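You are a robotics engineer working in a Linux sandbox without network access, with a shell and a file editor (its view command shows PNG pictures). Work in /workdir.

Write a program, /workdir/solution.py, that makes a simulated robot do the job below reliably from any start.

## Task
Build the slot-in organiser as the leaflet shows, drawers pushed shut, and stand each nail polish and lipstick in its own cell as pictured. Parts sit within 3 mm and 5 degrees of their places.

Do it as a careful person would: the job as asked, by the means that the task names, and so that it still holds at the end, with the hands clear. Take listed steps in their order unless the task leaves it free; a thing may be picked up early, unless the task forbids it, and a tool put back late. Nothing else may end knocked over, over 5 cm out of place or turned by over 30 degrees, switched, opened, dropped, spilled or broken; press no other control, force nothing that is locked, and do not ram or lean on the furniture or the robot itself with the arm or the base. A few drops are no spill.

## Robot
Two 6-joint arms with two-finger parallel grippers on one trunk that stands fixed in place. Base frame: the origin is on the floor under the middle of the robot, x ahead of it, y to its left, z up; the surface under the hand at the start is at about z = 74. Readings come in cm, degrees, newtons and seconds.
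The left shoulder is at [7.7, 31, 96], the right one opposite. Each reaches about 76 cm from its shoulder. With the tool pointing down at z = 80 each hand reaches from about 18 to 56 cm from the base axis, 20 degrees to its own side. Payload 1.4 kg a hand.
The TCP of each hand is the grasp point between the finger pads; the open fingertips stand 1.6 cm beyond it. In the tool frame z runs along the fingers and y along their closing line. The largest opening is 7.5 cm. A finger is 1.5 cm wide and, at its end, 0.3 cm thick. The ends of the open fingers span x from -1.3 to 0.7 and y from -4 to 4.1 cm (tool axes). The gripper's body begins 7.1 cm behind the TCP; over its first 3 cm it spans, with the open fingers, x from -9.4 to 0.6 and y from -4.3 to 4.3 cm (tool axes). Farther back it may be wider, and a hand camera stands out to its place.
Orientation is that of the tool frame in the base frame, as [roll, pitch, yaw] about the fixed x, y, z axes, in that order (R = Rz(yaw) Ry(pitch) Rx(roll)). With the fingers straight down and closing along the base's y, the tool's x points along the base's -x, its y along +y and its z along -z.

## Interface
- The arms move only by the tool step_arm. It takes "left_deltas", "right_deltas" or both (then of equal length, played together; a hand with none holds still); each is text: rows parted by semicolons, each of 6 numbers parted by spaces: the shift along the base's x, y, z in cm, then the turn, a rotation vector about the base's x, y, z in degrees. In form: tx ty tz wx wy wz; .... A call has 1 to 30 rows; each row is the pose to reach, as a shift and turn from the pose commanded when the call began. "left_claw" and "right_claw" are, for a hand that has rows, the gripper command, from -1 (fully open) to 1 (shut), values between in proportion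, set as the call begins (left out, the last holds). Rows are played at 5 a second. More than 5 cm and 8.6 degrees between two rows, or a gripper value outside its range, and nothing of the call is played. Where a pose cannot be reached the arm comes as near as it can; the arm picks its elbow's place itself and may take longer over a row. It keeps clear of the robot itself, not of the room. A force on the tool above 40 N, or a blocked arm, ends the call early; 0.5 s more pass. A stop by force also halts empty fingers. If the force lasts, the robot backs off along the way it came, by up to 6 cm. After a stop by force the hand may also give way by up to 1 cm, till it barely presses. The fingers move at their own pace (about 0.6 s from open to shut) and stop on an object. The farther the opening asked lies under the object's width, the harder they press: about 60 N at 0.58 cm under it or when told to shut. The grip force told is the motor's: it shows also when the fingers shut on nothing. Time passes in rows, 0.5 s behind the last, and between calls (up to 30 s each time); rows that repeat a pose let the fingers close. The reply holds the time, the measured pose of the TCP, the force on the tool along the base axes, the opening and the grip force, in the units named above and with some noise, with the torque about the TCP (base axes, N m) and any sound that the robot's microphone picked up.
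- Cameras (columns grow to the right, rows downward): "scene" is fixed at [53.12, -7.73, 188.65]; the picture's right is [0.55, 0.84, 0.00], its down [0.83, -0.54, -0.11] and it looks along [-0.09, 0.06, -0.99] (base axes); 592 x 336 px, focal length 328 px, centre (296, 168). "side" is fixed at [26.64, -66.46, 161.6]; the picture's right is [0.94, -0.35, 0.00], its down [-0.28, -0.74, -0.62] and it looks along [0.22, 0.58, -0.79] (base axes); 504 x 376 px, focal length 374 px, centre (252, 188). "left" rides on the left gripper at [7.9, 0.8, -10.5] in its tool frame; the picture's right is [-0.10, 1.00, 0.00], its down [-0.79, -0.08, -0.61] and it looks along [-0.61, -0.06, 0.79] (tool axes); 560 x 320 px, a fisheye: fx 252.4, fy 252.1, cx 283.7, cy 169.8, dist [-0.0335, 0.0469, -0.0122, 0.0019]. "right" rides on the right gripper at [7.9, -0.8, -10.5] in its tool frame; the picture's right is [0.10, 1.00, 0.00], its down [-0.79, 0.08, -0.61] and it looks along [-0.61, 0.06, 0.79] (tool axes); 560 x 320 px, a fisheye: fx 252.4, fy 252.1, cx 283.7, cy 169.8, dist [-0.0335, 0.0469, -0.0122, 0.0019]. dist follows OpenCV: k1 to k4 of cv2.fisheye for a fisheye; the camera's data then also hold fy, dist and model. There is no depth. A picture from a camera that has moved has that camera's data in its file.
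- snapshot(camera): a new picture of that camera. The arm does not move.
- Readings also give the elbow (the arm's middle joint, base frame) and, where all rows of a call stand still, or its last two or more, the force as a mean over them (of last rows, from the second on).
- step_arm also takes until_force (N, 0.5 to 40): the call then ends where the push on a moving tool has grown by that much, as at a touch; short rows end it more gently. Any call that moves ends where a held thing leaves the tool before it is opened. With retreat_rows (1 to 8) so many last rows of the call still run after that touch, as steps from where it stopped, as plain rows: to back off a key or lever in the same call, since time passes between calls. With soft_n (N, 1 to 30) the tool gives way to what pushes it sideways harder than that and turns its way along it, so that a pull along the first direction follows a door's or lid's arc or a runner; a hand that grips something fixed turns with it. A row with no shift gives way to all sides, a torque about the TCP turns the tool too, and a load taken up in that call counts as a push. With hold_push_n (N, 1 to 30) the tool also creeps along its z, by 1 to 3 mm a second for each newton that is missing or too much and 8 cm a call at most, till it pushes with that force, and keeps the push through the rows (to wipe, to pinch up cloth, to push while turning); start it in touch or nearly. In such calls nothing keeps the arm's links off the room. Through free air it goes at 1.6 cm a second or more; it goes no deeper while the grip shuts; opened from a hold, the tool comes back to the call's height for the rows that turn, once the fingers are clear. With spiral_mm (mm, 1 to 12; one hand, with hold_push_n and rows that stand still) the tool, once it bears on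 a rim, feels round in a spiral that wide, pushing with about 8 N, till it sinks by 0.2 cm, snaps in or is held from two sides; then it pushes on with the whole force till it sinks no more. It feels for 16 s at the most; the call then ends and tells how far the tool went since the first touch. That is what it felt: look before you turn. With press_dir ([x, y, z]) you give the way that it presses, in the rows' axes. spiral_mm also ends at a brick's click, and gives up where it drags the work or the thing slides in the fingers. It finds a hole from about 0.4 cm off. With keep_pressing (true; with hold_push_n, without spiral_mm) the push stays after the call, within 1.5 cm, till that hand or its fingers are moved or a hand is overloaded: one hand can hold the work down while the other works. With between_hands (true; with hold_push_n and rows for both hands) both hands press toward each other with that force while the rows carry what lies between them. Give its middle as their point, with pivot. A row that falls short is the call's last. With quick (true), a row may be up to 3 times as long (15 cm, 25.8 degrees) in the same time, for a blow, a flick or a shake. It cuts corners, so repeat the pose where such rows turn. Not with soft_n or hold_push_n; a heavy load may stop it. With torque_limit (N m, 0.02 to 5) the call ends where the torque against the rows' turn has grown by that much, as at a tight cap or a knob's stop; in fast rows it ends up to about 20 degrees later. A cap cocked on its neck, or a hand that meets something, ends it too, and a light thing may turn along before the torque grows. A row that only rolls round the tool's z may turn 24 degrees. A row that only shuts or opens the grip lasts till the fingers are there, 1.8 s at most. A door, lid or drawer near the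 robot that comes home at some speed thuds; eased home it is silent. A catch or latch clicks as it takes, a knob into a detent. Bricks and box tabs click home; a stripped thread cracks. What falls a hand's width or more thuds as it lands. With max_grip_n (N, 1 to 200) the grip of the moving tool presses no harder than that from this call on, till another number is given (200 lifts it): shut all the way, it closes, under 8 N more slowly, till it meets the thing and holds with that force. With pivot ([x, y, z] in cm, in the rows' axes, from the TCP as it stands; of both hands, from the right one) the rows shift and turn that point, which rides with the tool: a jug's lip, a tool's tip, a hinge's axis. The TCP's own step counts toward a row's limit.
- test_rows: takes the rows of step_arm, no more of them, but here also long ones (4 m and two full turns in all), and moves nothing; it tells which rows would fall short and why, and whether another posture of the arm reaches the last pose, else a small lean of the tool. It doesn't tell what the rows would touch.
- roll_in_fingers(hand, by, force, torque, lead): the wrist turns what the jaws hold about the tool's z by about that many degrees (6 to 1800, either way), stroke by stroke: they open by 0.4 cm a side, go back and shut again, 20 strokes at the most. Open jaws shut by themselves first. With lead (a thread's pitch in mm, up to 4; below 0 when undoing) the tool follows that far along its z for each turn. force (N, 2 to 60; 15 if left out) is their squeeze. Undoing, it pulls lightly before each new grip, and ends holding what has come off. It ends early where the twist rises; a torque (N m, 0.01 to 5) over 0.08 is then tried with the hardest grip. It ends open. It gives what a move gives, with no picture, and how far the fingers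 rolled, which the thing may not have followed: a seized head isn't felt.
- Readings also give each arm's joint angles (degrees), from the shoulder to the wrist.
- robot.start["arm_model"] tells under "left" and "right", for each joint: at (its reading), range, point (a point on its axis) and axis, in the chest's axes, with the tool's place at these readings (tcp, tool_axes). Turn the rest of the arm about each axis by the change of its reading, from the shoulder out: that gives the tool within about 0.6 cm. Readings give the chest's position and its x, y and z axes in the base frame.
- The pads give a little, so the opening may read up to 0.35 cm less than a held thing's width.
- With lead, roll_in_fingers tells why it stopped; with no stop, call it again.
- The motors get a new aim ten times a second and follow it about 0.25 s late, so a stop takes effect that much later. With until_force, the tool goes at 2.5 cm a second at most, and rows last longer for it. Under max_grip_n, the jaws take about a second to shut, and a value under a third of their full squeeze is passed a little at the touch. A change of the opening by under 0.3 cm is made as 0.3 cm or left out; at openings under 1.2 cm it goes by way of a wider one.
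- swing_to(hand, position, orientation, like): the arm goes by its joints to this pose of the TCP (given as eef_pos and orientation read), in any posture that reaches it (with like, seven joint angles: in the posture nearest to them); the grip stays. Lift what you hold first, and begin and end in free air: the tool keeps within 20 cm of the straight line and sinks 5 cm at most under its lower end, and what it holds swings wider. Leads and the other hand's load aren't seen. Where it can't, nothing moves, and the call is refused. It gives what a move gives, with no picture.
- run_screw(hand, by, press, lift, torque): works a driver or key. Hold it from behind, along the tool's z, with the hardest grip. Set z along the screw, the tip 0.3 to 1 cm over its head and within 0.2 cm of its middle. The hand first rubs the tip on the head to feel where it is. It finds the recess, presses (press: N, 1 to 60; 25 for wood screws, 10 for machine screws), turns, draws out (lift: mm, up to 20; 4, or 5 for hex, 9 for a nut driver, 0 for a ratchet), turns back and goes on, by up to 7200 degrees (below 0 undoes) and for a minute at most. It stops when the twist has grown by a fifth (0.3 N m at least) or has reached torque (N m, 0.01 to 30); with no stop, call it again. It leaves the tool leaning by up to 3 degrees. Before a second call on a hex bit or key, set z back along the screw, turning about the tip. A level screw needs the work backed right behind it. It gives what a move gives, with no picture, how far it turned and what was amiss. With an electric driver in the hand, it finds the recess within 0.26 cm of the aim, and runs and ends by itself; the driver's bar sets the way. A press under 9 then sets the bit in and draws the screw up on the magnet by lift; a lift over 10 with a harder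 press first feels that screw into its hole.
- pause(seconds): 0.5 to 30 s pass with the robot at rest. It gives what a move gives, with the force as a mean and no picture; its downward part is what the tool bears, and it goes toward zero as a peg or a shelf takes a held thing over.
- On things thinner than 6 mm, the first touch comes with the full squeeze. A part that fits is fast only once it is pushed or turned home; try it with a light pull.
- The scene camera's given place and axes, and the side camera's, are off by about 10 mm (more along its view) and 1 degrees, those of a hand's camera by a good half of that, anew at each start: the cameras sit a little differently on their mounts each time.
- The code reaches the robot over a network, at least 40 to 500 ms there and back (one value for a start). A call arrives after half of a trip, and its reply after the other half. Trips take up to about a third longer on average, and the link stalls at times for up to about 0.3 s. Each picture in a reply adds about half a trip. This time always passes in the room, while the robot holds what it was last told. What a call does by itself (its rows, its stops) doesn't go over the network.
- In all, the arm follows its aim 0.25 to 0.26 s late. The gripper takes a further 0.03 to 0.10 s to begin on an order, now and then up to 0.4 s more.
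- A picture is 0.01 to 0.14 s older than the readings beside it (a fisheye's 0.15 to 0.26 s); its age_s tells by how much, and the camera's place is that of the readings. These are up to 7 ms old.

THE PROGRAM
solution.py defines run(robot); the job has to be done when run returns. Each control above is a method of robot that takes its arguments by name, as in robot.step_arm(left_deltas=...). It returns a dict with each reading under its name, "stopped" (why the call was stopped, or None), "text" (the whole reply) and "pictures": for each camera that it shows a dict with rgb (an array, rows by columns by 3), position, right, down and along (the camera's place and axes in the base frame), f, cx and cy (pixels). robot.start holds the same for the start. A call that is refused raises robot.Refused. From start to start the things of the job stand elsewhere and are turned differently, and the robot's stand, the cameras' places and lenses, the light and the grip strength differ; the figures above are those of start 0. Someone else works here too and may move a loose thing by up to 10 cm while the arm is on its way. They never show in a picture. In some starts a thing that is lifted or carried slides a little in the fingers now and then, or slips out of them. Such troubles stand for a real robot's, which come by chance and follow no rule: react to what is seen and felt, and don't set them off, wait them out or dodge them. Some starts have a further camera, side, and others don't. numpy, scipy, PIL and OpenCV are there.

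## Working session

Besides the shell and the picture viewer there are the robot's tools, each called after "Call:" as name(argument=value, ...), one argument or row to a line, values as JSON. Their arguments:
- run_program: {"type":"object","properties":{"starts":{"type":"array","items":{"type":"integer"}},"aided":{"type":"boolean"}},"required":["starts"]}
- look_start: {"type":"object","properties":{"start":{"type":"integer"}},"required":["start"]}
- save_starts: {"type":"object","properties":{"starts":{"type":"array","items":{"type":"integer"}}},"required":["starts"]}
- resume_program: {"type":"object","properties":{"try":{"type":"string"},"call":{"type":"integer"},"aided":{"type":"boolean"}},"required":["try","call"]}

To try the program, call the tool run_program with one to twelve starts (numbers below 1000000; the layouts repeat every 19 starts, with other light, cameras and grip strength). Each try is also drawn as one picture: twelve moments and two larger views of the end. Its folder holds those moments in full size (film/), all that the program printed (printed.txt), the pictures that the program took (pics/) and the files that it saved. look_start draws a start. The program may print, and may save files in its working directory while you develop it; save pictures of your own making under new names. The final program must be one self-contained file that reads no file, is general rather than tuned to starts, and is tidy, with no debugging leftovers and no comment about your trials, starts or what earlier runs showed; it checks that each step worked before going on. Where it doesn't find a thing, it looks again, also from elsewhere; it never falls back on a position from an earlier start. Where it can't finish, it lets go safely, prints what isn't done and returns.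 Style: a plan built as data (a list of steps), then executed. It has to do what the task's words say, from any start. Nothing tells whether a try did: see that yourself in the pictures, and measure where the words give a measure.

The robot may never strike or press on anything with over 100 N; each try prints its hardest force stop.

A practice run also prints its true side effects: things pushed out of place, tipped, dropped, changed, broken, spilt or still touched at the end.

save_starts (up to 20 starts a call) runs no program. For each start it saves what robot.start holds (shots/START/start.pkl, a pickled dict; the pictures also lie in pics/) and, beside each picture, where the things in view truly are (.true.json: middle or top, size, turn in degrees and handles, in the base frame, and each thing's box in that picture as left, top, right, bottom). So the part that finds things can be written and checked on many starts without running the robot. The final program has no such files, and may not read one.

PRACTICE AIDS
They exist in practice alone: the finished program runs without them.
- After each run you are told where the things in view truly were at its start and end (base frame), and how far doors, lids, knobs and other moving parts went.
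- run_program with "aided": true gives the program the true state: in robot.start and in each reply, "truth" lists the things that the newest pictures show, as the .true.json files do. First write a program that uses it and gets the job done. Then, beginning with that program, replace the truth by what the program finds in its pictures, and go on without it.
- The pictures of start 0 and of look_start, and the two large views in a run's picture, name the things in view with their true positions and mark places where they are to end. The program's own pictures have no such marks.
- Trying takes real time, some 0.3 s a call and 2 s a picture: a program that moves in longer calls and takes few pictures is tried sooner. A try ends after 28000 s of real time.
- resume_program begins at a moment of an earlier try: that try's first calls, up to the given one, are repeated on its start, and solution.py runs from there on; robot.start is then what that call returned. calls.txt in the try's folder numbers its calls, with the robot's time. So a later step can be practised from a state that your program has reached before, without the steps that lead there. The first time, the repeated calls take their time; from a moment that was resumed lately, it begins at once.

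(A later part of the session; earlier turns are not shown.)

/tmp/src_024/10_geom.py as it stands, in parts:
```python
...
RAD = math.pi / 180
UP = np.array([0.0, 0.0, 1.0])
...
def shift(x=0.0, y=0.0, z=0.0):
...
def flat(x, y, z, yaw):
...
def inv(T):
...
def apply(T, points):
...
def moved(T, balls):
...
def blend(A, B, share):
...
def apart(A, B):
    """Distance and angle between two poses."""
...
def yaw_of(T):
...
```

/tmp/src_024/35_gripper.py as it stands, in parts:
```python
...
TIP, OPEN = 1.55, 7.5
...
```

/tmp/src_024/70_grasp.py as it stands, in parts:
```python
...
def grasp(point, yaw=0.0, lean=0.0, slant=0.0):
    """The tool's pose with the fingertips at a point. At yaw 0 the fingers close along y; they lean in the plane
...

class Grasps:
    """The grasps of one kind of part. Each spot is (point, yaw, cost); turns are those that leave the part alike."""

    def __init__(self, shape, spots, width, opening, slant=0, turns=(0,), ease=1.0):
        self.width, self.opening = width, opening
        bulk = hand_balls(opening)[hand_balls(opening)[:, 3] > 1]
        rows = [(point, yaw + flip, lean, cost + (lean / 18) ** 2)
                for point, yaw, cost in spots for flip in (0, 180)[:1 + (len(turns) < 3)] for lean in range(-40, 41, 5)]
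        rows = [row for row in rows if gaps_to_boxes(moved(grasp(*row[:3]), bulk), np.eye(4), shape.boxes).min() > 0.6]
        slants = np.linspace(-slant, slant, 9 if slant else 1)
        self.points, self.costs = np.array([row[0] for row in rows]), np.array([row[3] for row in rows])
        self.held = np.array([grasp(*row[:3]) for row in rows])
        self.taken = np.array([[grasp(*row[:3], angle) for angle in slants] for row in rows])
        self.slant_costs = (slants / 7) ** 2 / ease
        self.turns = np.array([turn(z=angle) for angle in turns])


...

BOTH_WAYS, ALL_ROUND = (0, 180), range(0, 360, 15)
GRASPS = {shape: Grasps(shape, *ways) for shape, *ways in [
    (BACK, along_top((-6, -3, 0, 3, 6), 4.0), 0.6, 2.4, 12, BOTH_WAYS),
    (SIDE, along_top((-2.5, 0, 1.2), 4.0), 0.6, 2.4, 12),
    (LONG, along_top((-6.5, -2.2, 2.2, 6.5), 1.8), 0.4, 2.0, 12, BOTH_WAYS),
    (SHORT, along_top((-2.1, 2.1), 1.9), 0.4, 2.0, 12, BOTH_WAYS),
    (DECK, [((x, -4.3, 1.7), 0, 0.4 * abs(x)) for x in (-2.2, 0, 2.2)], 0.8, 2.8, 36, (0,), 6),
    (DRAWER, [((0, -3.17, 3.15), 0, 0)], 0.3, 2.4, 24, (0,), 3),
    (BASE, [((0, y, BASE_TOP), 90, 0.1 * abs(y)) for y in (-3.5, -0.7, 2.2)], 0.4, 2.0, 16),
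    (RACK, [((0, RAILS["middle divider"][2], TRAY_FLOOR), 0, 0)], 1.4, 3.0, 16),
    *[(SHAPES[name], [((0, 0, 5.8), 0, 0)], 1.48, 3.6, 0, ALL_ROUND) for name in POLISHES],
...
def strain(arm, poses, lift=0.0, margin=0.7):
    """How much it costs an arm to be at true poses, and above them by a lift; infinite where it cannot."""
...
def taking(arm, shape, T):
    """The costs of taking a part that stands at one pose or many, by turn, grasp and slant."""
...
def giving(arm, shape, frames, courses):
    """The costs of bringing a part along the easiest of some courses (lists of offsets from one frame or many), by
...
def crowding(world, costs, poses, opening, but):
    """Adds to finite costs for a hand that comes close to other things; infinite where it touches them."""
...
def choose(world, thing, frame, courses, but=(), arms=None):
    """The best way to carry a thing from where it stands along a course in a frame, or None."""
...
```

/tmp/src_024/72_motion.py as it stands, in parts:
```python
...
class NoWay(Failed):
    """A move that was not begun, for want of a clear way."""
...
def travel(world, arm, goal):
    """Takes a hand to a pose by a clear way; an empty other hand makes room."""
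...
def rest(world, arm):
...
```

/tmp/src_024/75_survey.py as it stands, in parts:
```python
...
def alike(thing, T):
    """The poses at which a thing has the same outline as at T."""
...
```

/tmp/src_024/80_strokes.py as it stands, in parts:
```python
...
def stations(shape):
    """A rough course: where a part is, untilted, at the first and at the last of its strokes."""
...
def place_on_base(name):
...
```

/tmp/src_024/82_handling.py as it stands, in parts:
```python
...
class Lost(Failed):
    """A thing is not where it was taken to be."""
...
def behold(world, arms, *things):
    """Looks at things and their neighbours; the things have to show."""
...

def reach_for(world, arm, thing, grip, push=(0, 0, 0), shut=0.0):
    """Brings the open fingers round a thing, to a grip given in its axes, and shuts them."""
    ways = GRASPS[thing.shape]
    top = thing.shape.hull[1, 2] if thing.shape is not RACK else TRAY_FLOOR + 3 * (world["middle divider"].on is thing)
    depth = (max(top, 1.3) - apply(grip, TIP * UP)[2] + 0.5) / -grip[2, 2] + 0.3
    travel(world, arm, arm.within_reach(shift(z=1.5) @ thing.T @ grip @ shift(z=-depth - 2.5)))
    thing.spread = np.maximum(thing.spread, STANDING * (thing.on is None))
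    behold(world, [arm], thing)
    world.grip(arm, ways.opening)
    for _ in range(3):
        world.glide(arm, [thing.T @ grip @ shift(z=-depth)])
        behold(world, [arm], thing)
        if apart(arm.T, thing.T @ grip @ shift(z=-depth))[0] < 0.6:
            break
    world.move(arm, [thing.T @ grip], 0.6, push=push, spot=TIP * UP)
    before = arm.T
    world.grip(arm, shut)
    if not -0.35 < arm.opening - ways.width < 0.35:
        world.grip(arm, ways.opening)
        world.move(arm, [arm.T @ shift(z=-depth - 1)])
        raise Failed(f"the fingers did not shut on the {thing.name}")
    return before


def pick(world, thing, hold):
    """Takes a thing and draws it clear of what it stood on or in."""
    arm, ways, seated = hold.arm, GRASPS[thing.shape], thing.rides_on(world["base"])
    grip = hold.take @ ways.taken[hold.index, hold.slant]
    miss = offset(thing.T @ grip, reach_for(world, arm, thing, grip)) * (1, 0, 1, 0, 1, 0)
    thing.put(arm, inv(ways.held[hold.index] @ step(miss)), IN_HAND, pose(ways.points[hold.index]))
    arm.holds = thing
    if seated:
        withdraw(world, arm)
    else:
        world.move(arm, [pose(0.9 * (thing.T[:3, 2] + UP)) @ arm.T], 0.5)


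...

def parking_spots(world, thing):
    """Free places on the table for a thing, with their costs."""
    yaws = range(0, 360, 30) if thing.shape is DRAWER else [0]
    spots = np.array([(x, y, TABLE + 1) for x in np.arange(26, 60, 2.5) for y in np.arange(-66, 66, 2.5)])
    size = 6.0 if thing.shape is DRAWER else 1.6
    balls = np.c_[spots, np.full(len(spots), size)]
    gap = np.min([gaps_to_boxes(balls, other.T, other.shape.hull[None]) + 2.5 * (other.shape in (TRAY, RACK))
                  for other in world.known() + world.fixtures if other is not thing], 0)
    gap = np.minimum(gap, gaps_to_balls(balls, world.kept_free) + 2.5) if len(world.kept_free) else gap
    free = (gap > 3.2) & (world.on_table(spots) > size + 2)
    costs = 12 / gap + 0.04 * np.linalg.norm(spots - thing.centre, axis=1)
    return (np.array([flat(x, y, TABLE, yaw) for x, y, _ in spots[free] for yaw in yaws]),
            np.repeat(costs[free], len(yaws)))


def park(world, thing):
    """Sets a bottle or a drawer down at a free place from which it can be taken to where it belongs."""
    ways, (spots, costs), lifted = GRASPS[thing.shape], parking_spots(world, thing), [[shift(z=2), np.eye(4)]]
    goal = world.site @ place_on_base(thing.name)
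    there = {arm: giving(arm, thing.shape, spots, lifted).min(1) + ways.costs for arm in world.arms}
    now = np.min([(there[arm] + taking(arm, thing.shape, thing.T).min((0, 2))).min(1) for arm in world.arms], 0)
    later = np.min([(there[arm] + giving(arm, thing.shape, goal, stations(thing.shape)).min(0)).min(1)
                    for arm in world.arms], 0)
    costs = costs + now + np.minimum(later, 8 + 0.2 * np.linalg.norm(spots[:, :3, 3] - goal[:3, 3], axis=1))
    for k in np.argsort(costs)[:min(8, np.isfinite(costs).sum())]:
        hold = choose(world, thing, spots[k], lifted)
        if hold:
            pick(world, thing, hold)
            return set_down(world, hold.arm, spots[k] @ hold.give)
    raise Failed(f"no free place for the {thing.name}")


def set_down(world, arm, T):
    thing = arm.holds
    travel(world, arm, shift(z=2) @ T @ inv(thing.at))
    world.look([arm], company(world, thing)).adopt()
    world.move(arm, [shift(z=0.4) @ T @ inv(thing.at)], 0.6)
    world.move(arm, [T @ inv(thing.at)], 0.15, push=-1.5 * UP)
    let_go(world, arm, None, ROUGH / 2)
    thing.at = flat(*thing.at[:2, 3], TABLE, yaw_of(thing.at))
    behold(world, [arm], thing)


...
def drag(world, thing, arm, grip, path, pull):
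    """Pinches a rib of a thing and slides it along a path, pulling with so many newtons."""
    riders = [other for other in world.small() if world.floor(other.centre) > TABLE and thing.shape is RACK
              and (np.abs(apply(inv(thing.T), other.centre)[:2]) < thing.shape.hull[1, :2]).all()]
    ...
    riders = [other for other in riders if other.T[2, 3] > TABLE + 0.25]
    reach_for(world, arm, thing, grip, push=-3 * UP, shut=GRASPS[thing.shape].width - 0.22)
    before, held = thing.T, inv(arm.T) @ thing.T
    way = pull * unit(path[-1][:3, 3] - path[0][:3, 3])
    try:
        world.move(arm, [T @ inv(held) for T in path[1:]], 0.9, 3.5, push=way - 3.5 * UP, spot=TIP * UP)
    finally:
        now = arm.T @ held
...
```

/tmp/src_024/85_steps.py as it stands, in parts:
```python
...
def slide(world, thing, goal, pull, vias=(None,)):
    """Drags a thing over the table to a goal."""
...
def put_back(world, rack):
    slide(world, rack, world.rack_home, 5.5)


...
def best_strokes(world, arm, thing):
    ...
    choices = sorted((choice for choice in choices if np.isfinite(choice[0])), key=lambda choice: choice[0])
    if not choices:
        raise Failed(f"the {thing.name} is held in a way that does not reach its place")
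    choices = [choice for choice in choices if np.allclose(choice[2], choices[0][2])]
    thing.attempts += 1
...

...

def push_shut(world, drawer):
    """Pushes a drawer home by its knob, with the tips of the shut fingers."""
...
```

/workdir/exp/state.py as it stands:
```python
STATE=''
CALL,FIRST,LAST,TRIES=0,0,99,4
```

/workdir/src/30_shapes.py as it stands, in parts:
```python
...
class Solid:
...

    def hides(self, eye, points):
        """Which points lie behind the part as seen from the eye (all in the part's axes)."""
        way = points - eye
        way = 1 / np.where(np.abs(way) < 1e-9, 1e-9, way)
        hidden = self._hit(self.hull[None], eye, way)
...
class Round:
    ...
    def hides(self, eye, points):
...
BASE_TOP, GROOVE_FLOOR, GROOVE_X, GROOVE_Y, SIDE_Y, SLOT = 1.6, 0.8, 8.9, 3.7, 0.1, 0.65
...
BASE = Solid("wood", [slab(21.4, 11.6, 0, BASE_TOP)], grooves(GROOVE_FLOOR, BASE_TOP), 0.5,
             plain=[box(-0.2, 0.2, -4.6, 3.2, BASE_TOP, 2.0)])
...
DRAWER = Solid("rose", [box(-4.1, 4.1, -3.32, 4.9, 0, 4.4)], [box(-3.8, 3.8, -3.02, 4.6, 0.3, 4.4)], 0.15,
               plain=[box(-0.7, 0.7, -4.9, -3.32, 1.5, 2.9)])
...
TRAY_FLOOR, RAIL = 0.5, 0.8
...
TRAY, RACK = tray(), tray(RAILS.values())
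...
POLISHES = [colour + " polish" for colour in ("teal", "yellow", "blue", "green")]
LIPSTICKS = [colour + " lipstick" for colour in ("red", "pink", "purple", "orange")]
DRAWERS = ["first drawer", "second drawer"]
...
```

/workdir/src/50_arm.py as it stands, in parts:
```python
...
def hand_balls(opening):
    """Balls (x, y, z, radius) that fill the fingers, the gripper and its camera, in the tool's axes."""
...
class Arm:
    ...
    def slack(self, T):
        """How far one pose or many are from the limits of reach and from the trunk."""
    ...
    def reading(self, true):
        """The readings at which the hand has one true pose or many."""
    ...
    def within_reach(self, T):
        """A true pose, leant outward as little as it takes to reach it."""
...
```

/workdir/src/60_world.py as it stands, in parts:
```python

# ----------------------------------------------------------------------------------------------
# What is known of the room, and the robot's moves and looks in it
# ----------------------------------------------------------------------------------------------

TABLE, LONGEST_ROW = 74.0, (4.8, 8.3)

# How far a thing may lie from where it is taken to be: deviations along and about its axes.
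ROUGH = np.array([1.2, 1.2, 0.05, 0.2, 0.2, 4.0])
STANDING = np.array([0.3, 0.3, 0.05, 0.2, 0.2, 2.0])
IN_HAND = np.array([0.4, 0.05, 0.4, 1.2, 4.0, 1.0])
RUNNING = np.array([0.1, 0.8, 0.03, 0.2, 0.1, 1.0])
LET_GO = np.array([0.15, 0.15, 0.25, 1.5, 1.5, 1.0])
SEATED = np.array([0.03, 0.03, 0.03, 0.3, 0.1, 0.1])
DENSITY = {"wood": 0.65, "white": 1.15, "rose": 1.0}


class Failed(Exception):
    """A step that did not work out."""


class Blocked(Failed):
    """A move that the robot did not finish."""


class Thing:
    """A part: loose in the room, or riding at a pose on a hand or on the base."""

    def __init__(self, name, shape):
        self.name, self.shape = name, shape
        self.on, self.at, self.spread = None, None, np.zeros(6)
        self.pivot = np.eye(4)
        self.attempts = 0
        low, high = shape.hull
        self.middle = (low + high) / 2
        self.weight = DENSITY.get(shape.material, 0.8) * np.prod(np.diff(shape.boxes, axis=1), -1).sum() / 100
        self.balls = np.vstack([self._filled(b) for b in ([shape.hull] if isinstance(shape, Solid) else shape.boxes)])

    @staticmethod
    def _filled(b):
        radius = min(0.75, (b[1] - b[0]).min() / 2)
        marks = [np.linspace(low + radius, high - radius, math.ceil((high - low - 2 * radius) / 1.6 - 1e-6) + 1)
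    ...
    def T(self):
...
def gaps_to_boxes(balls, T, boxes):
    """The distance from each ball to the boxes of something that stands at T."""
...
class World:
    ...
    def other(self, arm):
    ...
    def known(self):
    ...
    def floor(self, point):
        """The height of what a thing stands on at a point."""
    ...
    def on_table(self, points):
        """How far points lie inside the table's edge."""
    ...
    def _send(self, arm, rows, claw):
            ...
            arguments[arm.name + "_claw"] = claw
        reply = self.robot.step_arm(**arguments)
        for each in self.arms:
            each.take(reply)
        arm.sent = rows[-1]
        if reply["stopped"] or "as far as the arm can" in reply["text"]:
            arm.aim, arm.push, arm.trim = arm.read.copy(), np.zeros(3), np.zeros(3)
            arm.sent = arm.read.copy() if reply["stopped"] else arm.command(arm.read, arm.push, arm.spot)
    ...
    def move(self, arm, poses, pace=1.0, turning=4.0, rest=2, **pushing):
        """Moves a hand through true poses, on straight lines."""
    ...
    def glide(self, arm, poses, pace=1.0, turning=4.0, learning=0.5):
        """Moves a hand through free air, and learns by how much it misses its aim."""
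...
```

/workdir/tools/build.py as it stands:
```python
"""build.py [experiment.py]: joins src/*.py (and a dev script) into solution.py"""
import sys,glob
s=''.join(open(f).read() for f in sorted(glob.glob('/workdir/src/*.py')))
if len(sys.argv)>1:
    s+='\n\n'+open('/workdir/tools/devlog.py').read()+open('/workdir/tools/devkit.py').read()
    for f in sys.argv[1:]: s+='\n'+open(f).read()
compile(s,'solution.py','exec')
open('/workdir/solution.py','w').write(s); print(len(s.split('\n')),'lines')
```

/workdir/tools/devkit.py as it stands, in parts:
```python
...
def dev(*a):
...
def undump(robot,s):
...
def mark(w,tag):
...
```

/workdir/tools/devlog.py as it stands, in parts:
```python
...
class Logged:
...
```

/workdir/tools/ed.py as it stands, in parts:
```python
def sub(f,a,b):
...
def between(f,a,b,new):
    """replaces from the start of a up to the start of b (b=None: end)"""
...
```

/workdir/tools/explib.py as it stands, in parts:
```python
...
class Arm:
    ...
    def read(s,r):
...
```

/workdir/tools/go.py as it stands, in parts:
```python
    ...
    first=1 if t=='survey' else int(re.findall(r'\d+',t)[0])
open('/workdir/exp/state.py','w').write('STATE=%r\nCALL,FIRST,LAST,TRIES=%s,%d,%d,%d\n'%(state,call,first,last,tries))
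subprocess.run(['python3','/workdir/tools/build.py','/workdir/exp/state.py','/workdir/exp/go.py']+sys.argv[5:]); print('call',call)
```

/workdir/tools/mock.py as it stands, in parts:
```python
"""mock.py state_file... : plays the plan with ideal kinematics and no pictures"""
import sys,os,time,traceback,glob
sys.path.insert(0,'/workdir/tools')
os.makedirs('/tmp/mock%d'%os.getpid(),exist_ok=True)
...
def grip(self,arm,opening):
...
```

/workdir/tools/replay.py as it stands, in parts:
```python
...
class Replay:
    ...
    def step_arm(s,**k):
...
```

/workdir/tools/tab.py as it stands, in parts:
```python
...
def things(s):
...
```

```bash
cd /workdir; cat > /tmp/e3.py <<'E'
import sys; sys.path.insert(0,'/workdir/tools')
from ed import *
sub('src/30_shapes.py','''    def hides(self, eye, points):
        way, hidden = points - eye, np.zeros(len(points), bool)
''','''    def hides(self, eye, points):
        """As for a solid; the rounded foot hides nothing."""
        way, hidden = points - eye, np.zeros(len(points), bool)
''')
between('src/70_grasp.py','class Grasps:','        slants = np.linspace','''class Grasps:
    """The grasps of one kind of part. Each spot is (point, yaw, cost); turns are those that leave the part alike.
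    Grounded fingers stand on the spot with their lowest corner."""

    def __init__(self, shape, spots, width, opening, slant=0, turns=(0,), ease=1.0, grounded=False):
        self.width, self.opening = width, opening
        bulk = hand_balls(opening)[hand_balls(opening)[:, 3] > 1]
        rows = [(point + grounded * 0.65 * abs(math.sin(lean * RAD)) * UP, yaw + flip, lean, cost + (lean / 18) ** 2)
                for point, yaw, cost in spots for flip in (0, 180)[:1 + (len(turns) < 3)] for lean in range(-40, 41, 5)]
        rows = [row for row in rows if gaps_to_boxes(moved(grasp(*row[:3]), bulk), np.eye(4), shape.boxes).min() > 0.6]
''')
sub('src/70_grasp.py','''    (BASE, [((0, y, BASE_TOP), 90, 0.1 * abs(y)) for y in (-3.5, -0.7, 2.2)], 0.4, 2.0, 16),
''','''    (BASE, LIPS, 1.6, 2.4, 8, (0,), 1, True),
''')
sub('src/70_grasp.py','''BOTH_WAYS, ALL_ROUND =''','''# The base is held by the lip outside a groove, with one finger in that groove.
LIPS = [((x, 5.04, GROOVE_FLOOR), 0, 0.1 * abs(x)) for x in (-6, 0, 6)]
LIPS += [((x, y, GROOVE_FLOOR), 90, 0.6) for x in (-10.24, 10.24) for y in (-2.5, 1)]
BOTH_WAYS, ALL_ROUND =''')

between('src/82_handling.py','def reach_for(','def pick(','''def hover(world, arm, thing, at):
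    """Brings a hand to a pose given in a thing's axes, by sight."""
    for _ in range(3):
        if arm.slack(arm.reading(thing.T @ at)) < 0:
            raise NoWay(f"the {thing.name} is just out of reach")
        world.glide(arm, [thing.T @ at])
        behold(world, [arm], thing)
        if apart(arm.T, thing.T @ at)[0] < 0.6:
            break


def reach_for(world, arm, thing, grip, push=(0, 0, 0), shut=0.0):
    """Brings the open fingers round a thing, to a grip given in its axes, and shuts them. Gives the hand's pose
    before they shut."""
    ways = GRASPS[thing.shape]
    top = thing.shape.hull[1, 2] if thing.shape is not RACK else TRAY_FLOOR + 3 * (world["middle divider"].on is thing)
    depth = (max(top, 1.3) - apply(grip, TIP * UP)[2] + 0.5) / -grip[2, 2] + 0.3
    travel(world, arm, arm.within_reach(shift(z=1.5) @ thing.T @ grip @ shift(z=-depth - 2.5)))
    thing.spread = np.maximum(thing.spread, STANDING * (thing.on is None))
    behold(world, [arm], thing)
    world.grip(arm, ways.opening)
    for aside in (0, 0, 0.2, -0.2):
        hover(world, arm, thing, grip @ shift(0, aside, -depth))
        world.move(arm, [thing.T @ grip @ shift(0, aside, z) for z in (0.6 - depth, 0)], 0.6, push=push, spot=TIP * UP)
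        before = arm.T
        if arm.read[2, 3] - arm.aim[2, 3] < 0.45:
            world.grip(arm, shut)
            if abs(arm.opening - ways.width) < 0.35:
                return before
            world.grip(arm, ways.opening)
        world.move(arm, [arm.T @ shift(z=-depth)])
    raise Failed(f"the fingers did not shut on the {thing.name}")


''')

between('src/82_handling.py','def parking_spots(','def park(','''def parking_spots(world, thing):
    """Free places for a bottle or a drawer on the table or on the tray, with their costs."""
    yaws, feet = [0], np.array([(0, 0, 1, 2.4)])
    if thing.shape is DRAWER:
        yaws, feet = range(0, 360, 30), np.array([(x, y, 1, 2.5) for x in (-2.3, 2.3) for y in (-2.6, 0, 3.1)])
    spots = np.array([flat(x, y, world.floor((x, y, TABLE)), yaw) for x in np.arange(26, 66, 2.0)
                      for y in np.arange(-70, 70, 2.0) for yaw in yaws])
    balls = np.vstack([moved(T, feet) for T in spots])
    gaps = [gaps_to_boxes(balls, other.T, other.shape.hull[None]) for other in world.known() + world.fixtures
            if other is not thing and other.shape is not TRAY]
    gaps += [cKDTree(world.kept_free[:, :3]).query(balls[:, :3])[0] - balls[:, 3] - 1, world.on_table(balls) - 3.5]
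    tray = world["tray"]
    rim = (tray.shape.hull[1, :2] - np.abs(apply(inv(tray.T), balls[:, :3])[:, :2])).min(1)
    rim = np.where(np.repeat(spots[:, 2, 3], len(feet)) > TABLE, rim, -rim) - balls[:, 3]
    gap = np.minimum(np.min(gaps, 0), 4 * rim).reshape(len(spots), -1).min(1)
    spots, gap = spots[gap > 1], gap[gap > 1]
    return spots, 6 / gap + 0.04 * np.linalg.norm(spots[:, :3, 3] - thing.centre, axis=1)


''')
sub('src/82_handling.py','''    goal = world.site @ place_on_base(thing.name)
''','''    goal, few = world.site @ place_on_base(thing.name), np.argsort(costs)[:1500]
    spots, costs = spots[few], costs[few]
''')
sub('src/82_handling.py','thing.at = flat(*thing.at[:2, 3], TABLE, yaw_of(thing.at))','thing.at = flat(*thing.at[:2, 3], T[2, 3], yaw_of(thing.at))')
sub('src/82_handling.py','''    reach_for(world, arm, thing, grip, push=-3 * UP, shut=GRASPS[thing.shape].width - 0.22)
''','''    press, shut = (3.5, GRASPS[RACK].width - 0.22) if thing.shape is RACK else (1.0, 0.0)
    reach_for(world, arm, thing, grip, push=-press * UP, shut=shut)
''')
sub('src/82_handling.py','push=way - 3.5 * UP, spot=TIP * UP)','push=way - press * UP, spot=TIP * UP)')
sub('src/82_handling.py','"""Pinches a rib of a thing and slides it along','"""Pinches a lip or a rail of a thing and slides it along')
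sub('src/85_steps.py','''    slide(world, rack, world.rack_home, 5.5)
''','''    slide(world, rack, blend(world.rack_home, world.rack_near, 0.1), 5.5)
''')
E
python3 /tmp/e3.py; (python3 tools/mock.py st/{10,11,12,13,14,1,0,2,3}/s.txt > /tmp/m1.txt 2>&1 &  python3 tools/mock.py st/{15,16,17,18,4,5,6,7,8,9}/s.txt > /tmp/m2.txt 2>&1; wait); sleep 20; cat /tmp/m1.txt /tmp/m2.txt | cut -c1-420
```

```text
10 calls 287 pics 195 t 926 cpu 34 1:site(42,4|-90) pull 10.5 | 3:l:rac <HAND -1.7@drag>
11 calls 329 pics 211 t 1077 cpu 38 1:site(39,-16|-135) pull 15.0 | 2:l:firdra r:bas r:pinlip r:purlip | 3:r:oralip l:rac <HAND -0.4@drag>
12 calls 317 pics 207 t 1041 cpu 41 1:site(44,2|-90) pull 13.5 | 2:r:secdra r:bas | 3:l:pinlip l:purlip l:rac <HAND -0.4@drag>
13 calls 336 pics 214 t 1093 cpu 42 1:site(46,-12|-120) pull 15.0 | 2:r:bas r:bas r:purlip | 3:r:pinlip l:oralip l:rac <HAND -0.4@drag> | 7:r:secdra r:dec
14 calls 316 pics 207 t 1027 cpu 42 1:site(38,-4|-90) pull 7.5 | 3:l:redlip l:pinlip l:rac <HAND -2.2@drag> | 8:r:firdra r:firdra
1 calls 298 pics 197 t 975 cpu 36 1:site(38,-8|-120) pull 0.0 | 2:l:purlip r:bas r:yelpol
0 calls 296 pics 199 t 954 cpu 34 1:site(39,-2|-105) pull 6.0 | 3:l:redlip l:rac <HAND -0.5@drag> <HAND -0.1@drag>
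2 calls 308 pics 203 t 1019 cpu 36 1:site(44,2|-90) pull 12.0 | 3:l:redlip l:oralip l:rac <HAND -0.4@drag> <HAND -0.1@drag>
3 calls 289 pics 193 t 955 cpu 38 1:site(36,-6|-120) pull 0.0 | 2:r:bas l:pinlip
15 calls 341 pics 215 t 1136 cpu 43 1:site(38,-16|-135) pull 15.0 | 2:r:secdra r:bas r:pinlip | 3:l:purlip r:oralip l:rac <HAND -0.5@drag> | 8:r:firdra r:firdra
16 calls 0 pics 0 t 0 cpu 1 FAILED 1 [] [] there is no place for the organiser that the hands can reach
17 calls 308 pics 203 t 1040 cpu 40 1:site(39,2|-90) pull 6.0 | 2:l:yelpol r:bas | 3:l:oralip l:rac <HAND -0.4@drag>
18 calls 314 pics 206 t 1046 cpu 43 1:site(42,-2|-90) pull 13.5 | 2:r:bas r:bas | 3:l:redlip l:oralip l:rac <HAND -0.4@drag>
4 calls 310 pics 203 t 1029 cpu 39 1:site(42,0|-90) pull 13.5 | 2:r:secdra r:bas | 3:l:oralip l:rac <HAND -1.9@drag>
5 calls 315 pics 206 t 1037 cpu 45 1:site(39,-2|-90) pull 6.0 | 2:r:bas r:bas | 3:l:purlip l:rac <HAND -0.4@drag> | 8:r:firdra r:firdra
6 calls 328 pics 211 t 1100 cpu 42 1:site(42,0|-90) pull 12.0 | 2:r:secdra l:pinlip l:oralip r:bas | 3:l:redlip l:rac <HAND -0.4@drag> <HAND 0.0@drag>
7 calls 302 pics 199 t 997 cpu 33 1:site(46,-12|-120) pull 15.0 | 3:r:oralip l:rac <HAND -0.3@drag> <HAND 0.0@drag>
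8 calls 277 pics 189 t 907 cpu 32 1:site(38,-6|-105) pull 0.0
9 calls 316 pics 207 t 1016 cpu 39 1:site(39,4|-90) pull 7.5 | 2:r:secdra r:bas | 3:l:pinlip l:purlip l:rac <HAND -1.4@drag>
```

```bash
cd /workdir; cat > /tmp/e4.py <<'E'
import sys; sys.path.insert(0,'/workdir/tools')
from ed import *
sub('src/60_world.py','''        reply = self.robot.step_arm(**arguments)
''','''        try:
            reply = self.robot.step_arm(**arguments)
        except self.robot.Refused as refusal:
            arm.aim = arm.read.copy()
            raise Blocked(str(refusal)) from refusal
''')
between('src/82_handling.py','def parking_spots(','def set_down(','''def parking_spots(world, thing):
    """Free places for a part to stand on the table or on the tray, the best first, with their costs."""
    low, high = thing.shape.hull[:, :2] + [[-0.9], [0.9]]
    radius = min(2.5, (high - low).min() / 2)
    marks = [np.linspace(a + radius, b - radius, math.ceil((b - a - 2 * radius) / 4 - 1e-6) + 1) for a, b in zip(low, high)]
    feet = np.array([(x, y, 1, radius) for x, y in itertools.product(*marks)])
    yaws = [0] if isinstance(thing.shape, Round) else range(0, 360, 30)
    spots = np.array([flat(x, y, z, yaw) for x in range(26, 66, 2) for y in range(-70, 70, 2)
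                      for z in [world.floor((x, y, TABLE))] for yaw in yaws])
    balls, tray = np.vstack([moved(T, feet) for T in spots]), world["tray"]
    gaps = [gaps_to_boxes(balls, other.T, other.shape.hull[None]) for other in world.known() + world.fixtures
            if other not in (thing, tray) and not other.held]
    gaps += [cKDTree(world.kept_free[:, :3]).query(balls[:, :3])[0] - radius - 1, world.on_table(balls) - 3.5]
    inside = (tray.shape.hull[1, :2] - np.abs(apply(inv(tray.T), balls[:, :3])[:, :2])).min(1)
    gaps += [4 * (np.where(balls[:, 2] > TABLE + 1.25, inside, -inside) - radius)]
    gap = np.min(gaps, 0).reshape(len(spots), -1).min(1)
    spots, gap = spots[gap > 1], gap[gap > 1]
    costs = 6 / gap + 0.04 * np.linalg.norm(spots[:, :3, 3] - thing.centre, axis=1)
    best = np.argsort(costs)[:1500]
    return spots[best], costs[best]


def park(world, thing):
    """Stands a part at a free place from which it can be taken to where it belongs."""
    ways, (spots, costs), lifted = GRASPS[thing.shape], parking_spots(world, thing), [[shift(z=2), np.eye(4)]]
    goal = world.site @ place_on_base(thing.name)
    there = {arm: giving(arm, thing.shape, spots, lifted).min(1) + ways.costs for arm in world.arms}
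    later = np.min([(there[arm] + giving(arm, thing.shape, goal, stations(thing.shape)).min(0)).min(1)
                    for arm in world.arms], 0)
    costs = costs + np.minimum(later, 8 + 0.2 * np.linalg.norm(spots[:, :3, 3] - goal[:3, 3], axis=1))
    if thing.held:
        poses = spots[:, None] @ ways.turns @ inv(thing.at)
        now = crowding(world, strain(thing.on, poses, 2), poses, ways.width + 1.2, [thing])
        spots, now = spots @ ways.turns[now.argmin(1)], now.min(1)
    else:
        now = np.min([(there[arm] + taking(arm, thing.shape, thing.T).min((0, 2))).min(1) for arm in world.arms], 0)
    for T in spots[np.argsort(costs + now)[:min(8, np.isfinite(now).sum())]]:
        if thing.held:
            return set_down(world, thing.on, T)
        hold = choose(world, thing, T, lifted)
        if hold:
            pick(world, thing, hold)
            return set_down(world, hold.arm, T @ hold.give)
    raise Failed(f"no free place for the {thing.name}")


''')
sub('src/85_steps.py','''    if not choices:
        raise Failed(f"the {thing.name} is held''','''    if not choices:
        park(world, thing)
        raise Failed(f"the {thing.name} was held''')
sub('src/85_steps.py','''in a way that does not reach its place")''','''in a way that does not reach its place")''')
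open('/workdir/src/90_plan.py','w').write('''

# ----------------------------------------------------------------------------------------------
# The plan
# ----------------------------------------------------------------------------------------------

Step = collections.namedtuple("Step", "words action things")
PLAN = [Step("find the parts", survey, []),
        Step("choose where to build", choose_site, []),
        Step("set the base there", set_base, ["base"]),
        Step("draw the rack near", draw_near, ["rack"]),
        *[Step(f"slot in the {name}", fit_in, [name]) for name in ("back panel", "left side", "right side", "deck")],
        *[Step(words.format(name), action, [name]) for name in DRAWERS
          for words, action in (("slide in the {}", fit_in), ("push the {} shut", push_shut))],
        *[Step(f"slot in the {place} divider", fit_in, [place + " divider"]) for place in ("long", "left", "right", "middle")],
        Step("put the rack back", put_back, ["rack"]),
        *[Step(f"stand the {name} in its cell", fit_in, [name]) for name in POLISHES + LIPSTICKS],
        Step("take the hands clear", stand_back, [])]
ATTEMPTS = 8


def carry_out(world, step):
    """Does one step; after a trouble it takes stock and tries again."""
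    trouble = None
    for _ in range(ATTEMPTS):
        try:
            if trouble:
                regroup(world, trouble)
            return step.action(world, *map(world.things.get, step.things))
        except Failed as error:
            trouble = error
    raise trouble


def run(robot):
    world = World(robot)
    for index, step in enumerate(PLAN):
        try:
            carry_out(world, step)
        except Exception as trouble:
            print(f"Stopped: {trouble}. Not done: " + "; ".join(step.words for step in PLAN[index:]) + ".")
            return give_up(world)
    print("The organiser is built and filled.")
''')
sub('src/85_steps.py','''def push_shut(''','''def stand_back(world):
    for arm in world.arms:
        rest(world, arm)


def push_shut(''')
open('/workdir/src/88_recover.py','a').write('''

def give_up(world):
    """Sets down what the hands hold, puts the rack back and takes the hands clear, as far as each can be done."""
    chores = [(park, arm.holds) for arm in world.arms if arm.holds]
    chores += [(put_back, world["rack"])] * (world.site is not None) + [(rest, arm) for arm in world.arms]
    for chore, subject in chores:
        try:
            chore(world, subject)
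        except Failed as trouble:
            print(f"Also not done: {trouble}.")
''')
open('/workdir/exp/go.py','w').write('''
_regroup0=regroup
def regroup(w,trouble):
    print('F',NOW[0],*NOW[1].things,'c%d'%w.robot.n,str(trouble)[:70]); dev('FAILED',trouble); mark(w,'f%d_%d'%(NOW[0],NOW[2])); NOW[2]+=1
    dev('##',NOW[0],NOW[1].action.__name__,*NOW[1].things,NOW[2])
    return _regroup0(w,trouble)
NOW=[0,None,0]
def run(robot):
    import traceback
    global ATTEMPTS
    robot=Logged(robot); ATTEMPTS=TRIES
    if STATE: robot.n=CALL; w=undump(robot,STATE)
    else: w=World(robot)
    for k,s in list(enumerate(PLAN))[FIRST:LAST]:
        NOW[:]=k,s,0; dev('##',k,s.action.__name__,*s.things,0)
        try:
            if k==FIRST and TROUBLE: regroup(w,Lost(w[TROUBLE]) if TROUBLE in w.things else Failed(TROUBLE))
            carry_out(w,s)
        except Failed as e: print('GAVE UP',k,e); dev('FAILED',e); mark(w,'end'); return
        except Exception: print(traceback.format_exc()[-700:]); mark(w,'end'); return
        mark(w,str(k+1))
    print('done to',LAST)
''')
sub('tools/go.py','''CALL,FIRST,LAST,TRIES=%s,%d,%d,%d\\n'%(state,call,first,last,tries))''','''CALL,FIRST,LAST,TRIES=%s,%d,%d,%d\\nTROUBLE=%r\\n'%(state,call,first,last,tries,os.environ.get('TROUBLE')))''')
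sub('tools/go.py','import sys,','import os,sys,')
E
python3 /tmp/e4.py; cat tools/devlog.py; python3 tools/mock.py st/{13,15}/s.txt | cut -c1-300; python3 tools/go.py 99 7
```

```text
import pickle as _pickle, atexit as _atexit
class Logged:
    def __init__(self, robot):
        self._r = robot; self.start = robot.start; self.Refused = robot.Refused
        self._f = open('log.pkl', 'wb'); self.n = 0; self.last = robot.start
        self.put(('start', {}, robot.start))
    def put(self, x):
        _pickle.dump(x, self._f); self._f.flush()
    def __getattr__(self, name):
        f = getattr(self._r, name)
        def call(**kw):
            self.n += 1
            r = f(**kw)
            self.last = r
            q = dict(r)
            q['pictures'] = {c: {k: v for k, v in p.items() if k != 'rgb'} for c, p in r.get('pictures', {}).items()}
            self.put((name, kw, q))
            return r
        return call
13 calls 338 pics 214 t 1106 cpu 43 1:site(46,-12|-120) pull 15.0 | 2:r:bas r:bas r:purlip | 3:r:pinlip l:oralip l:rac <HAND -0.4@drag> | 7:r:secdra r:dec
15 calls 341 pics 215 t 1136 cpu 42 1:site(38,-16|-135) pull 15.0 | 2:l:secdra r:bas r:pinlip | 3:l:purlip r:oralip l:rac <HAND -0.5@drag> | 8:r:firdra r:firdra
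2692 lines
call 0
```

```bash
cd /workdir; python3 tools/go.py 3 4
```

```text
2692 lines
call 0
```

Call:
run_program(
  starts=[12,14,18,5],
  aided=true,
)

```text
start 12: the program ran to its end; ended at 97 s after 42 calls; force stops 0; side effects: none; picture: runs/025_start12/film.png
truly, at the start (base frame, cm): organiser base middle [59.9, 2.2, 75.0], turned -108.0 degrees; back panel middle [71.2, 30.9, 77.5], turned -91.0 degrees; side panel middle [66.8, 37.2, 77.5], turned -91.0 degrees; side panel middle [66.7, 24.6, 77.5], turned -91.0 degrees; small drawer middle [42.4, -8.6, 76.2], turned -95.0 degrees; small drawer middle [52.8, -37.9, 76.7], turned -88.0 degrees; top deck middle [65.5, -31.5, 76.2], turned -88.0 degrees; long divider middle [62.4, 31.0, 76.0], turned -91.0 degrees; short divider middle [58.2, 37.0, 76.0], turned -91.0 degrees; short divider middle [58.1, 25.0, 76.0], turned -91.0 degrees; short divider middle [54.0, 31.1, 76.0], turned -91.0 degrees; teal nail polish middle [49.9, -30.2, 78.5], turned 164.0 degrees; yellow nail polish middle [43.8, -23.4, 78.5], turned -88.0 degrees; blue nail polish middle [44.3, -40.8, 78.5], turned -88.0 degrees; green nail polish middle [55.0, -29.5, 78.5], turned -172.0 degrees; red lipstick middle [54.9, 39.5, 78.2], turned 22.0 degrees
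truly, at the end (base frame, cm): organiser base middle [43.8, 1.1, 75.0], turned -90.0 degrees; back panel middle [71.2, 30.9, 77.5], turned -91.0 degrees; side panel middle [66.8, 37.2, 77.5], turned -91.0 degrees; side panel middle [66.7, 24.6, 77.5], turned -91.0 degrees; small drawer middle [51.8, -53.5, 76.2], turned -119.0 degrees; small drawer middle [52.8, -37.9, 76.7], turned -88.0 degrees; top deck middle [65.5, -31.5, 76.2], turned -88.0 degrees; long divider middle [62.4, 31.0, 76.0], turned -91.0 degrees; short divider middle [58.2, 37.0, 76.0], turned -91.0 degrees; short divider middle [58.1, 25.0, 76.0], turned -91.0 degrees; short divider middle [54.0, 31.1, 76.0], turned -91.0 degrees; teal nail polish middle [49.9, -30.2, 78.5], turned 164.0 degrees; yellow nail polish middle [43.8, -23.4, 78.5], turned -88.0 degrees; blue nail polish middle [44.3, -40.8, 78.5], turned -88.0 degrees; green nail polish middle [55.0, -29.5, 78.5], turned -172.0 degrees; red lipstick middle [54.9, 39.5, 78.2], turned 22.0 degrees
done to 3

start 14: the program ran to its end; ended at 122 s after 49 calls; force stops 0; side effects: none; picture: runs/025_start14/film.png
truly, at the start (base frame, cm): organiser base middle [55.4, -10.1, 75.0], turned -65.0 degrees; back panel middle [63.7, 21.5, 77.5], turned -90.0 degrees; side panel middle [59.3, 27.8, 77.5], turned -90.0 degrees; side panel middle [59.3, 15.2, 77.5], turned -90.0 degrees; small drawer middle [48.9, -38.5, 76.7], turned -88.0 degrees; small drawer middle [49.9, -52.8, 76.7], turned 7.0 degrees; top deck middle [62.0, -44.0, 76.2], turned -88.0 degrees; long divider middle [54.9, 21.5, 76.0], turned -90.0 degrees; short divider middle [50.7, 27.5, 76.0], turned -90.0 degrees; short divider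 middle [50.7, 15.5, 76.0], turned -90.0 degrees; short divider middle [46.5, 21.5, 76.0], turned -90.0 degrees; teal nail polish middle [40.7, -47.7, 78.5], turned -88.0 degrees; yellow nail polish middle [38.0, -22.7, 78.0], turned -136.0 degrees; blue nail polish middle [34.2, -54.9, 78.0], turned 162.0 degrees; green nail polish middle [35.1, -43.5, 78.0], turned 132.0 degrees; red lipstick middle [54.8, 7.2, 77.7], turned -21.0 degrees
truly, at the end (base frame, cm): organiser base middle [38.9, -4.8, 75.0], turned -89.0 degrees; back panel middle [63.7, 21.5, 77.5], turned -90.0 degrees; side panel middle [59.3, 27.8, 77.5], turned -90.0 degrees; side panel middle [59.3, 15.2, 77.5], turned -90.0 degrees; small drawer middle [48.9, -38.5, 76.7], turned -88.0 degrees; small drawer middle [49.9, -52.8, 76.7], turned 7.0 degrees; top deck middle [62.0, -44.0, 76.2], turned -88.0 degrees; long divider middle [54.9, 21.5, 76.0], turned -90.0 degrees; short divider middle [50.7, 27.5, 76.0], turned -90.0 degrees; short divider middle [50.7, 15.5, 76.0], turned -90.0 degrees; short divider middle [46.5, 21.5, 76.0], turned -90.0 degrees; teal nail polish middle [40.7, -47.7, 78.5], turned -88.0 degrees; yellow nail polish middle [38.0, -22.7, 78.0], turned -136.0 degrees; blue nail polish middle [34.2, -54.9, 78.0], turned 162.0 degrees; green nail polish middle [35.1, -43.5, 78.0], turned 132.0 degrees; red lipstick middle [54.8, 7.2, 77.7], turned -21.0 degrees
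done to 3

start 18: the program ran to its end; ended at 100 s after 39 calls; force stops 0; side effects: none; picture: runs/025_start18/film.png
truly, at the start (base frame, cm): organiser base middle [58.8, -7.8, 75.0], turned 84.0 degrees; back panel middle [70.5, 24.6, 77.5], turned -92.0 degrees; side panel middle [66.3, 31.0, 77.5], turned -92.0 degrees; side panel middle [66.0, 18.4, 77.5], turned -92.0 degrees; small drawer middle [54.5, -32.1, 76.7], turned -96.0 degrees; small drawer middle [53.2, -44.1, 76.7], turned -96.0 degrees; top deck middle [66.6, -39.4, 76.2], turned -96.0 degrees; long divider middle [61.7, 24.9, 76.0], turned -92.0 degrees; short divider middle [57.7, 31.0, 76.0], turned -92.0 degrees; short divider middle [57.4, 19.0, 76.0], turned -92.0 degrees; short divider middle [53.3, 25.1, 76.0], turned -92.0 degrees; teal nail polish middle [45.0, -40.1, 78.5], turned -96.0 degrees; yellow nail polish middle [43.7, -20.4, 78.0], turned 81.0 degrees; blue nail polish middle [44.4, -45.9, 78.5], turned -96.0 degrees; green nail polish middle [45.6, -34.3, 78.5], turned -96.0 degrees; red lipstick middle [39.3, 25.4, 77.7], turned -140.0 degrees
truly, at the end (base frame, cm): organiser base middle [40.9, -1.1, 75.0], turned -92.0 degrees; back panel middle [70.5, 24.6, 77.5], turned -92.0 degrees; side panel middle [66.3, 31.0, 77.5], turned -92.0 degrees; side panel middle [66.0, 18.4, 77.5], turned -92.0 degrees; small drawer middle [54.5, -32.1, 76.7], turned -96.0 degrees; small drawer middle [53.2, -44.1, 76.7], turned -96.0 degrees; top deck middle [66.6, -39.4, 76.2], turned -96.0 degrees; long divider middle [61.7, 24.9, 76.0], turned -92.0 degrees; short divider middle [57.7, 31.0, 76.0], turned -92.0 degrees; short divider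 middle [57.4, 19.0, 76.0], turned -92.0 degrees; short divider middle [53.3, 25.1, 76.0], turned -92.0 degrees; teal nail polish middle [45.0, -40.1, 78.5], turned -96.0 degrees; yellow nail polish middle [43.7, -20.4, 78.0], turned 81.0 degrees; blue nail polish middle [44.4, -45.9, 78.5], turned -96.0 degrees; green nail polish middle [45.6, -34.3, 78.5], turned -96.0 degrees; red lipstick middle [39.3, 25.4, 77.7], turned -140.0 degrees
done to 3

start 5: the program ran to its end; ended at 78 s after 28 calls; force stops 0; side effects: none; picture: runs/025_start5/film.png
truly, at the start (base frame, cm): organiser base middle [52.6, -8.7, 75.0], turned 80.0 degrees; back panel middle [63.7, 26.5, 77.5], turned -90.0 degrees; side panel middle [59.3, 32.8, 77.5], turned -90.0 degrees; side panel middle [59.3, 20.2, 77.5], turned -90.0 degrees; small drawer middle [49.2, -33.0, 76.7], turned -93.0 degrees; small drawer middle [49.2, -44.5, 76.7], turned 8.0 degrees; top deck middle [61.6, -39.7, 76.2], turned -93.0 degrees; long divider middle [54.9, 26.5, 76.0], turned -90.0 degrees; short divider middle [50.7, 32.5, 76.0], turned -90.0 degrees; short divider middle [50.7, 20.5, 76.0], turned -90.0 degrees; short divider middle [46.5, 26.5, 76.0], turned -90.0 degrees; teal nail polish middle [35.5, -29.2, 78.0], turned 152.0 degrees; yellow nail polish middle [40.7, -29.8, 78.5], turned -93.0 degrees; blue nail polish middle [40.0, -48.8, 78.5], turned -153.0 degrees; green nail polish middle [40.4, -35.6, 78.5], turned -93.0 degrees; red lipstick middle [37.9, 31.9, 78.2], turned -134.0 degrees
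truly, at the end (base frame, cm): organiser base middle [42.4, -2.9, 75.0], turned -57.0 degrees; back panel middle [63.7, 26.5, 77.5], turned -90.0 degrees; side panel middle [59.3, 32.8, 77.5], turned -90.0 degrees; side panel middle [59.3, 20.2, 77.5], turned -90.0 degrees; small drawer middle [49.2, -33.0, 76.7], turned -93.0 degrees; small drawer middle [49.2, -44.5, 76.7], turned 8.0 degrees; top deck middle [61.6, -39.7, 76.2], turned -93.0 degrees; long divider middle [54.9, 26.5, 76.0], turned -90.0 degrees; short divider middle [50.7, 32.5, 76.0], turned -90.0 degrees; short divider middle [50.7, 20.5, 76.0], turned -90.0 degrees; short divider middle [46.5, 26.5, 76.0], turned -90.0 degrees; teal nail polish middle [35.5, -29.2, 78.0], turned 152.0 degrees; yellow nail polish middle [40.7, -29.8, 78.5], turned -93.0 degrees; blue nail polish middle [40.0, -48.8, 78.5], turned -153.0 degrees; green nail polish middle [40.4, -35.6, 78.5], turned -93.0 degrees; red lipstick middle [37.9, 31.9, 78.2], turned -134.0 degrees
done to 3
```

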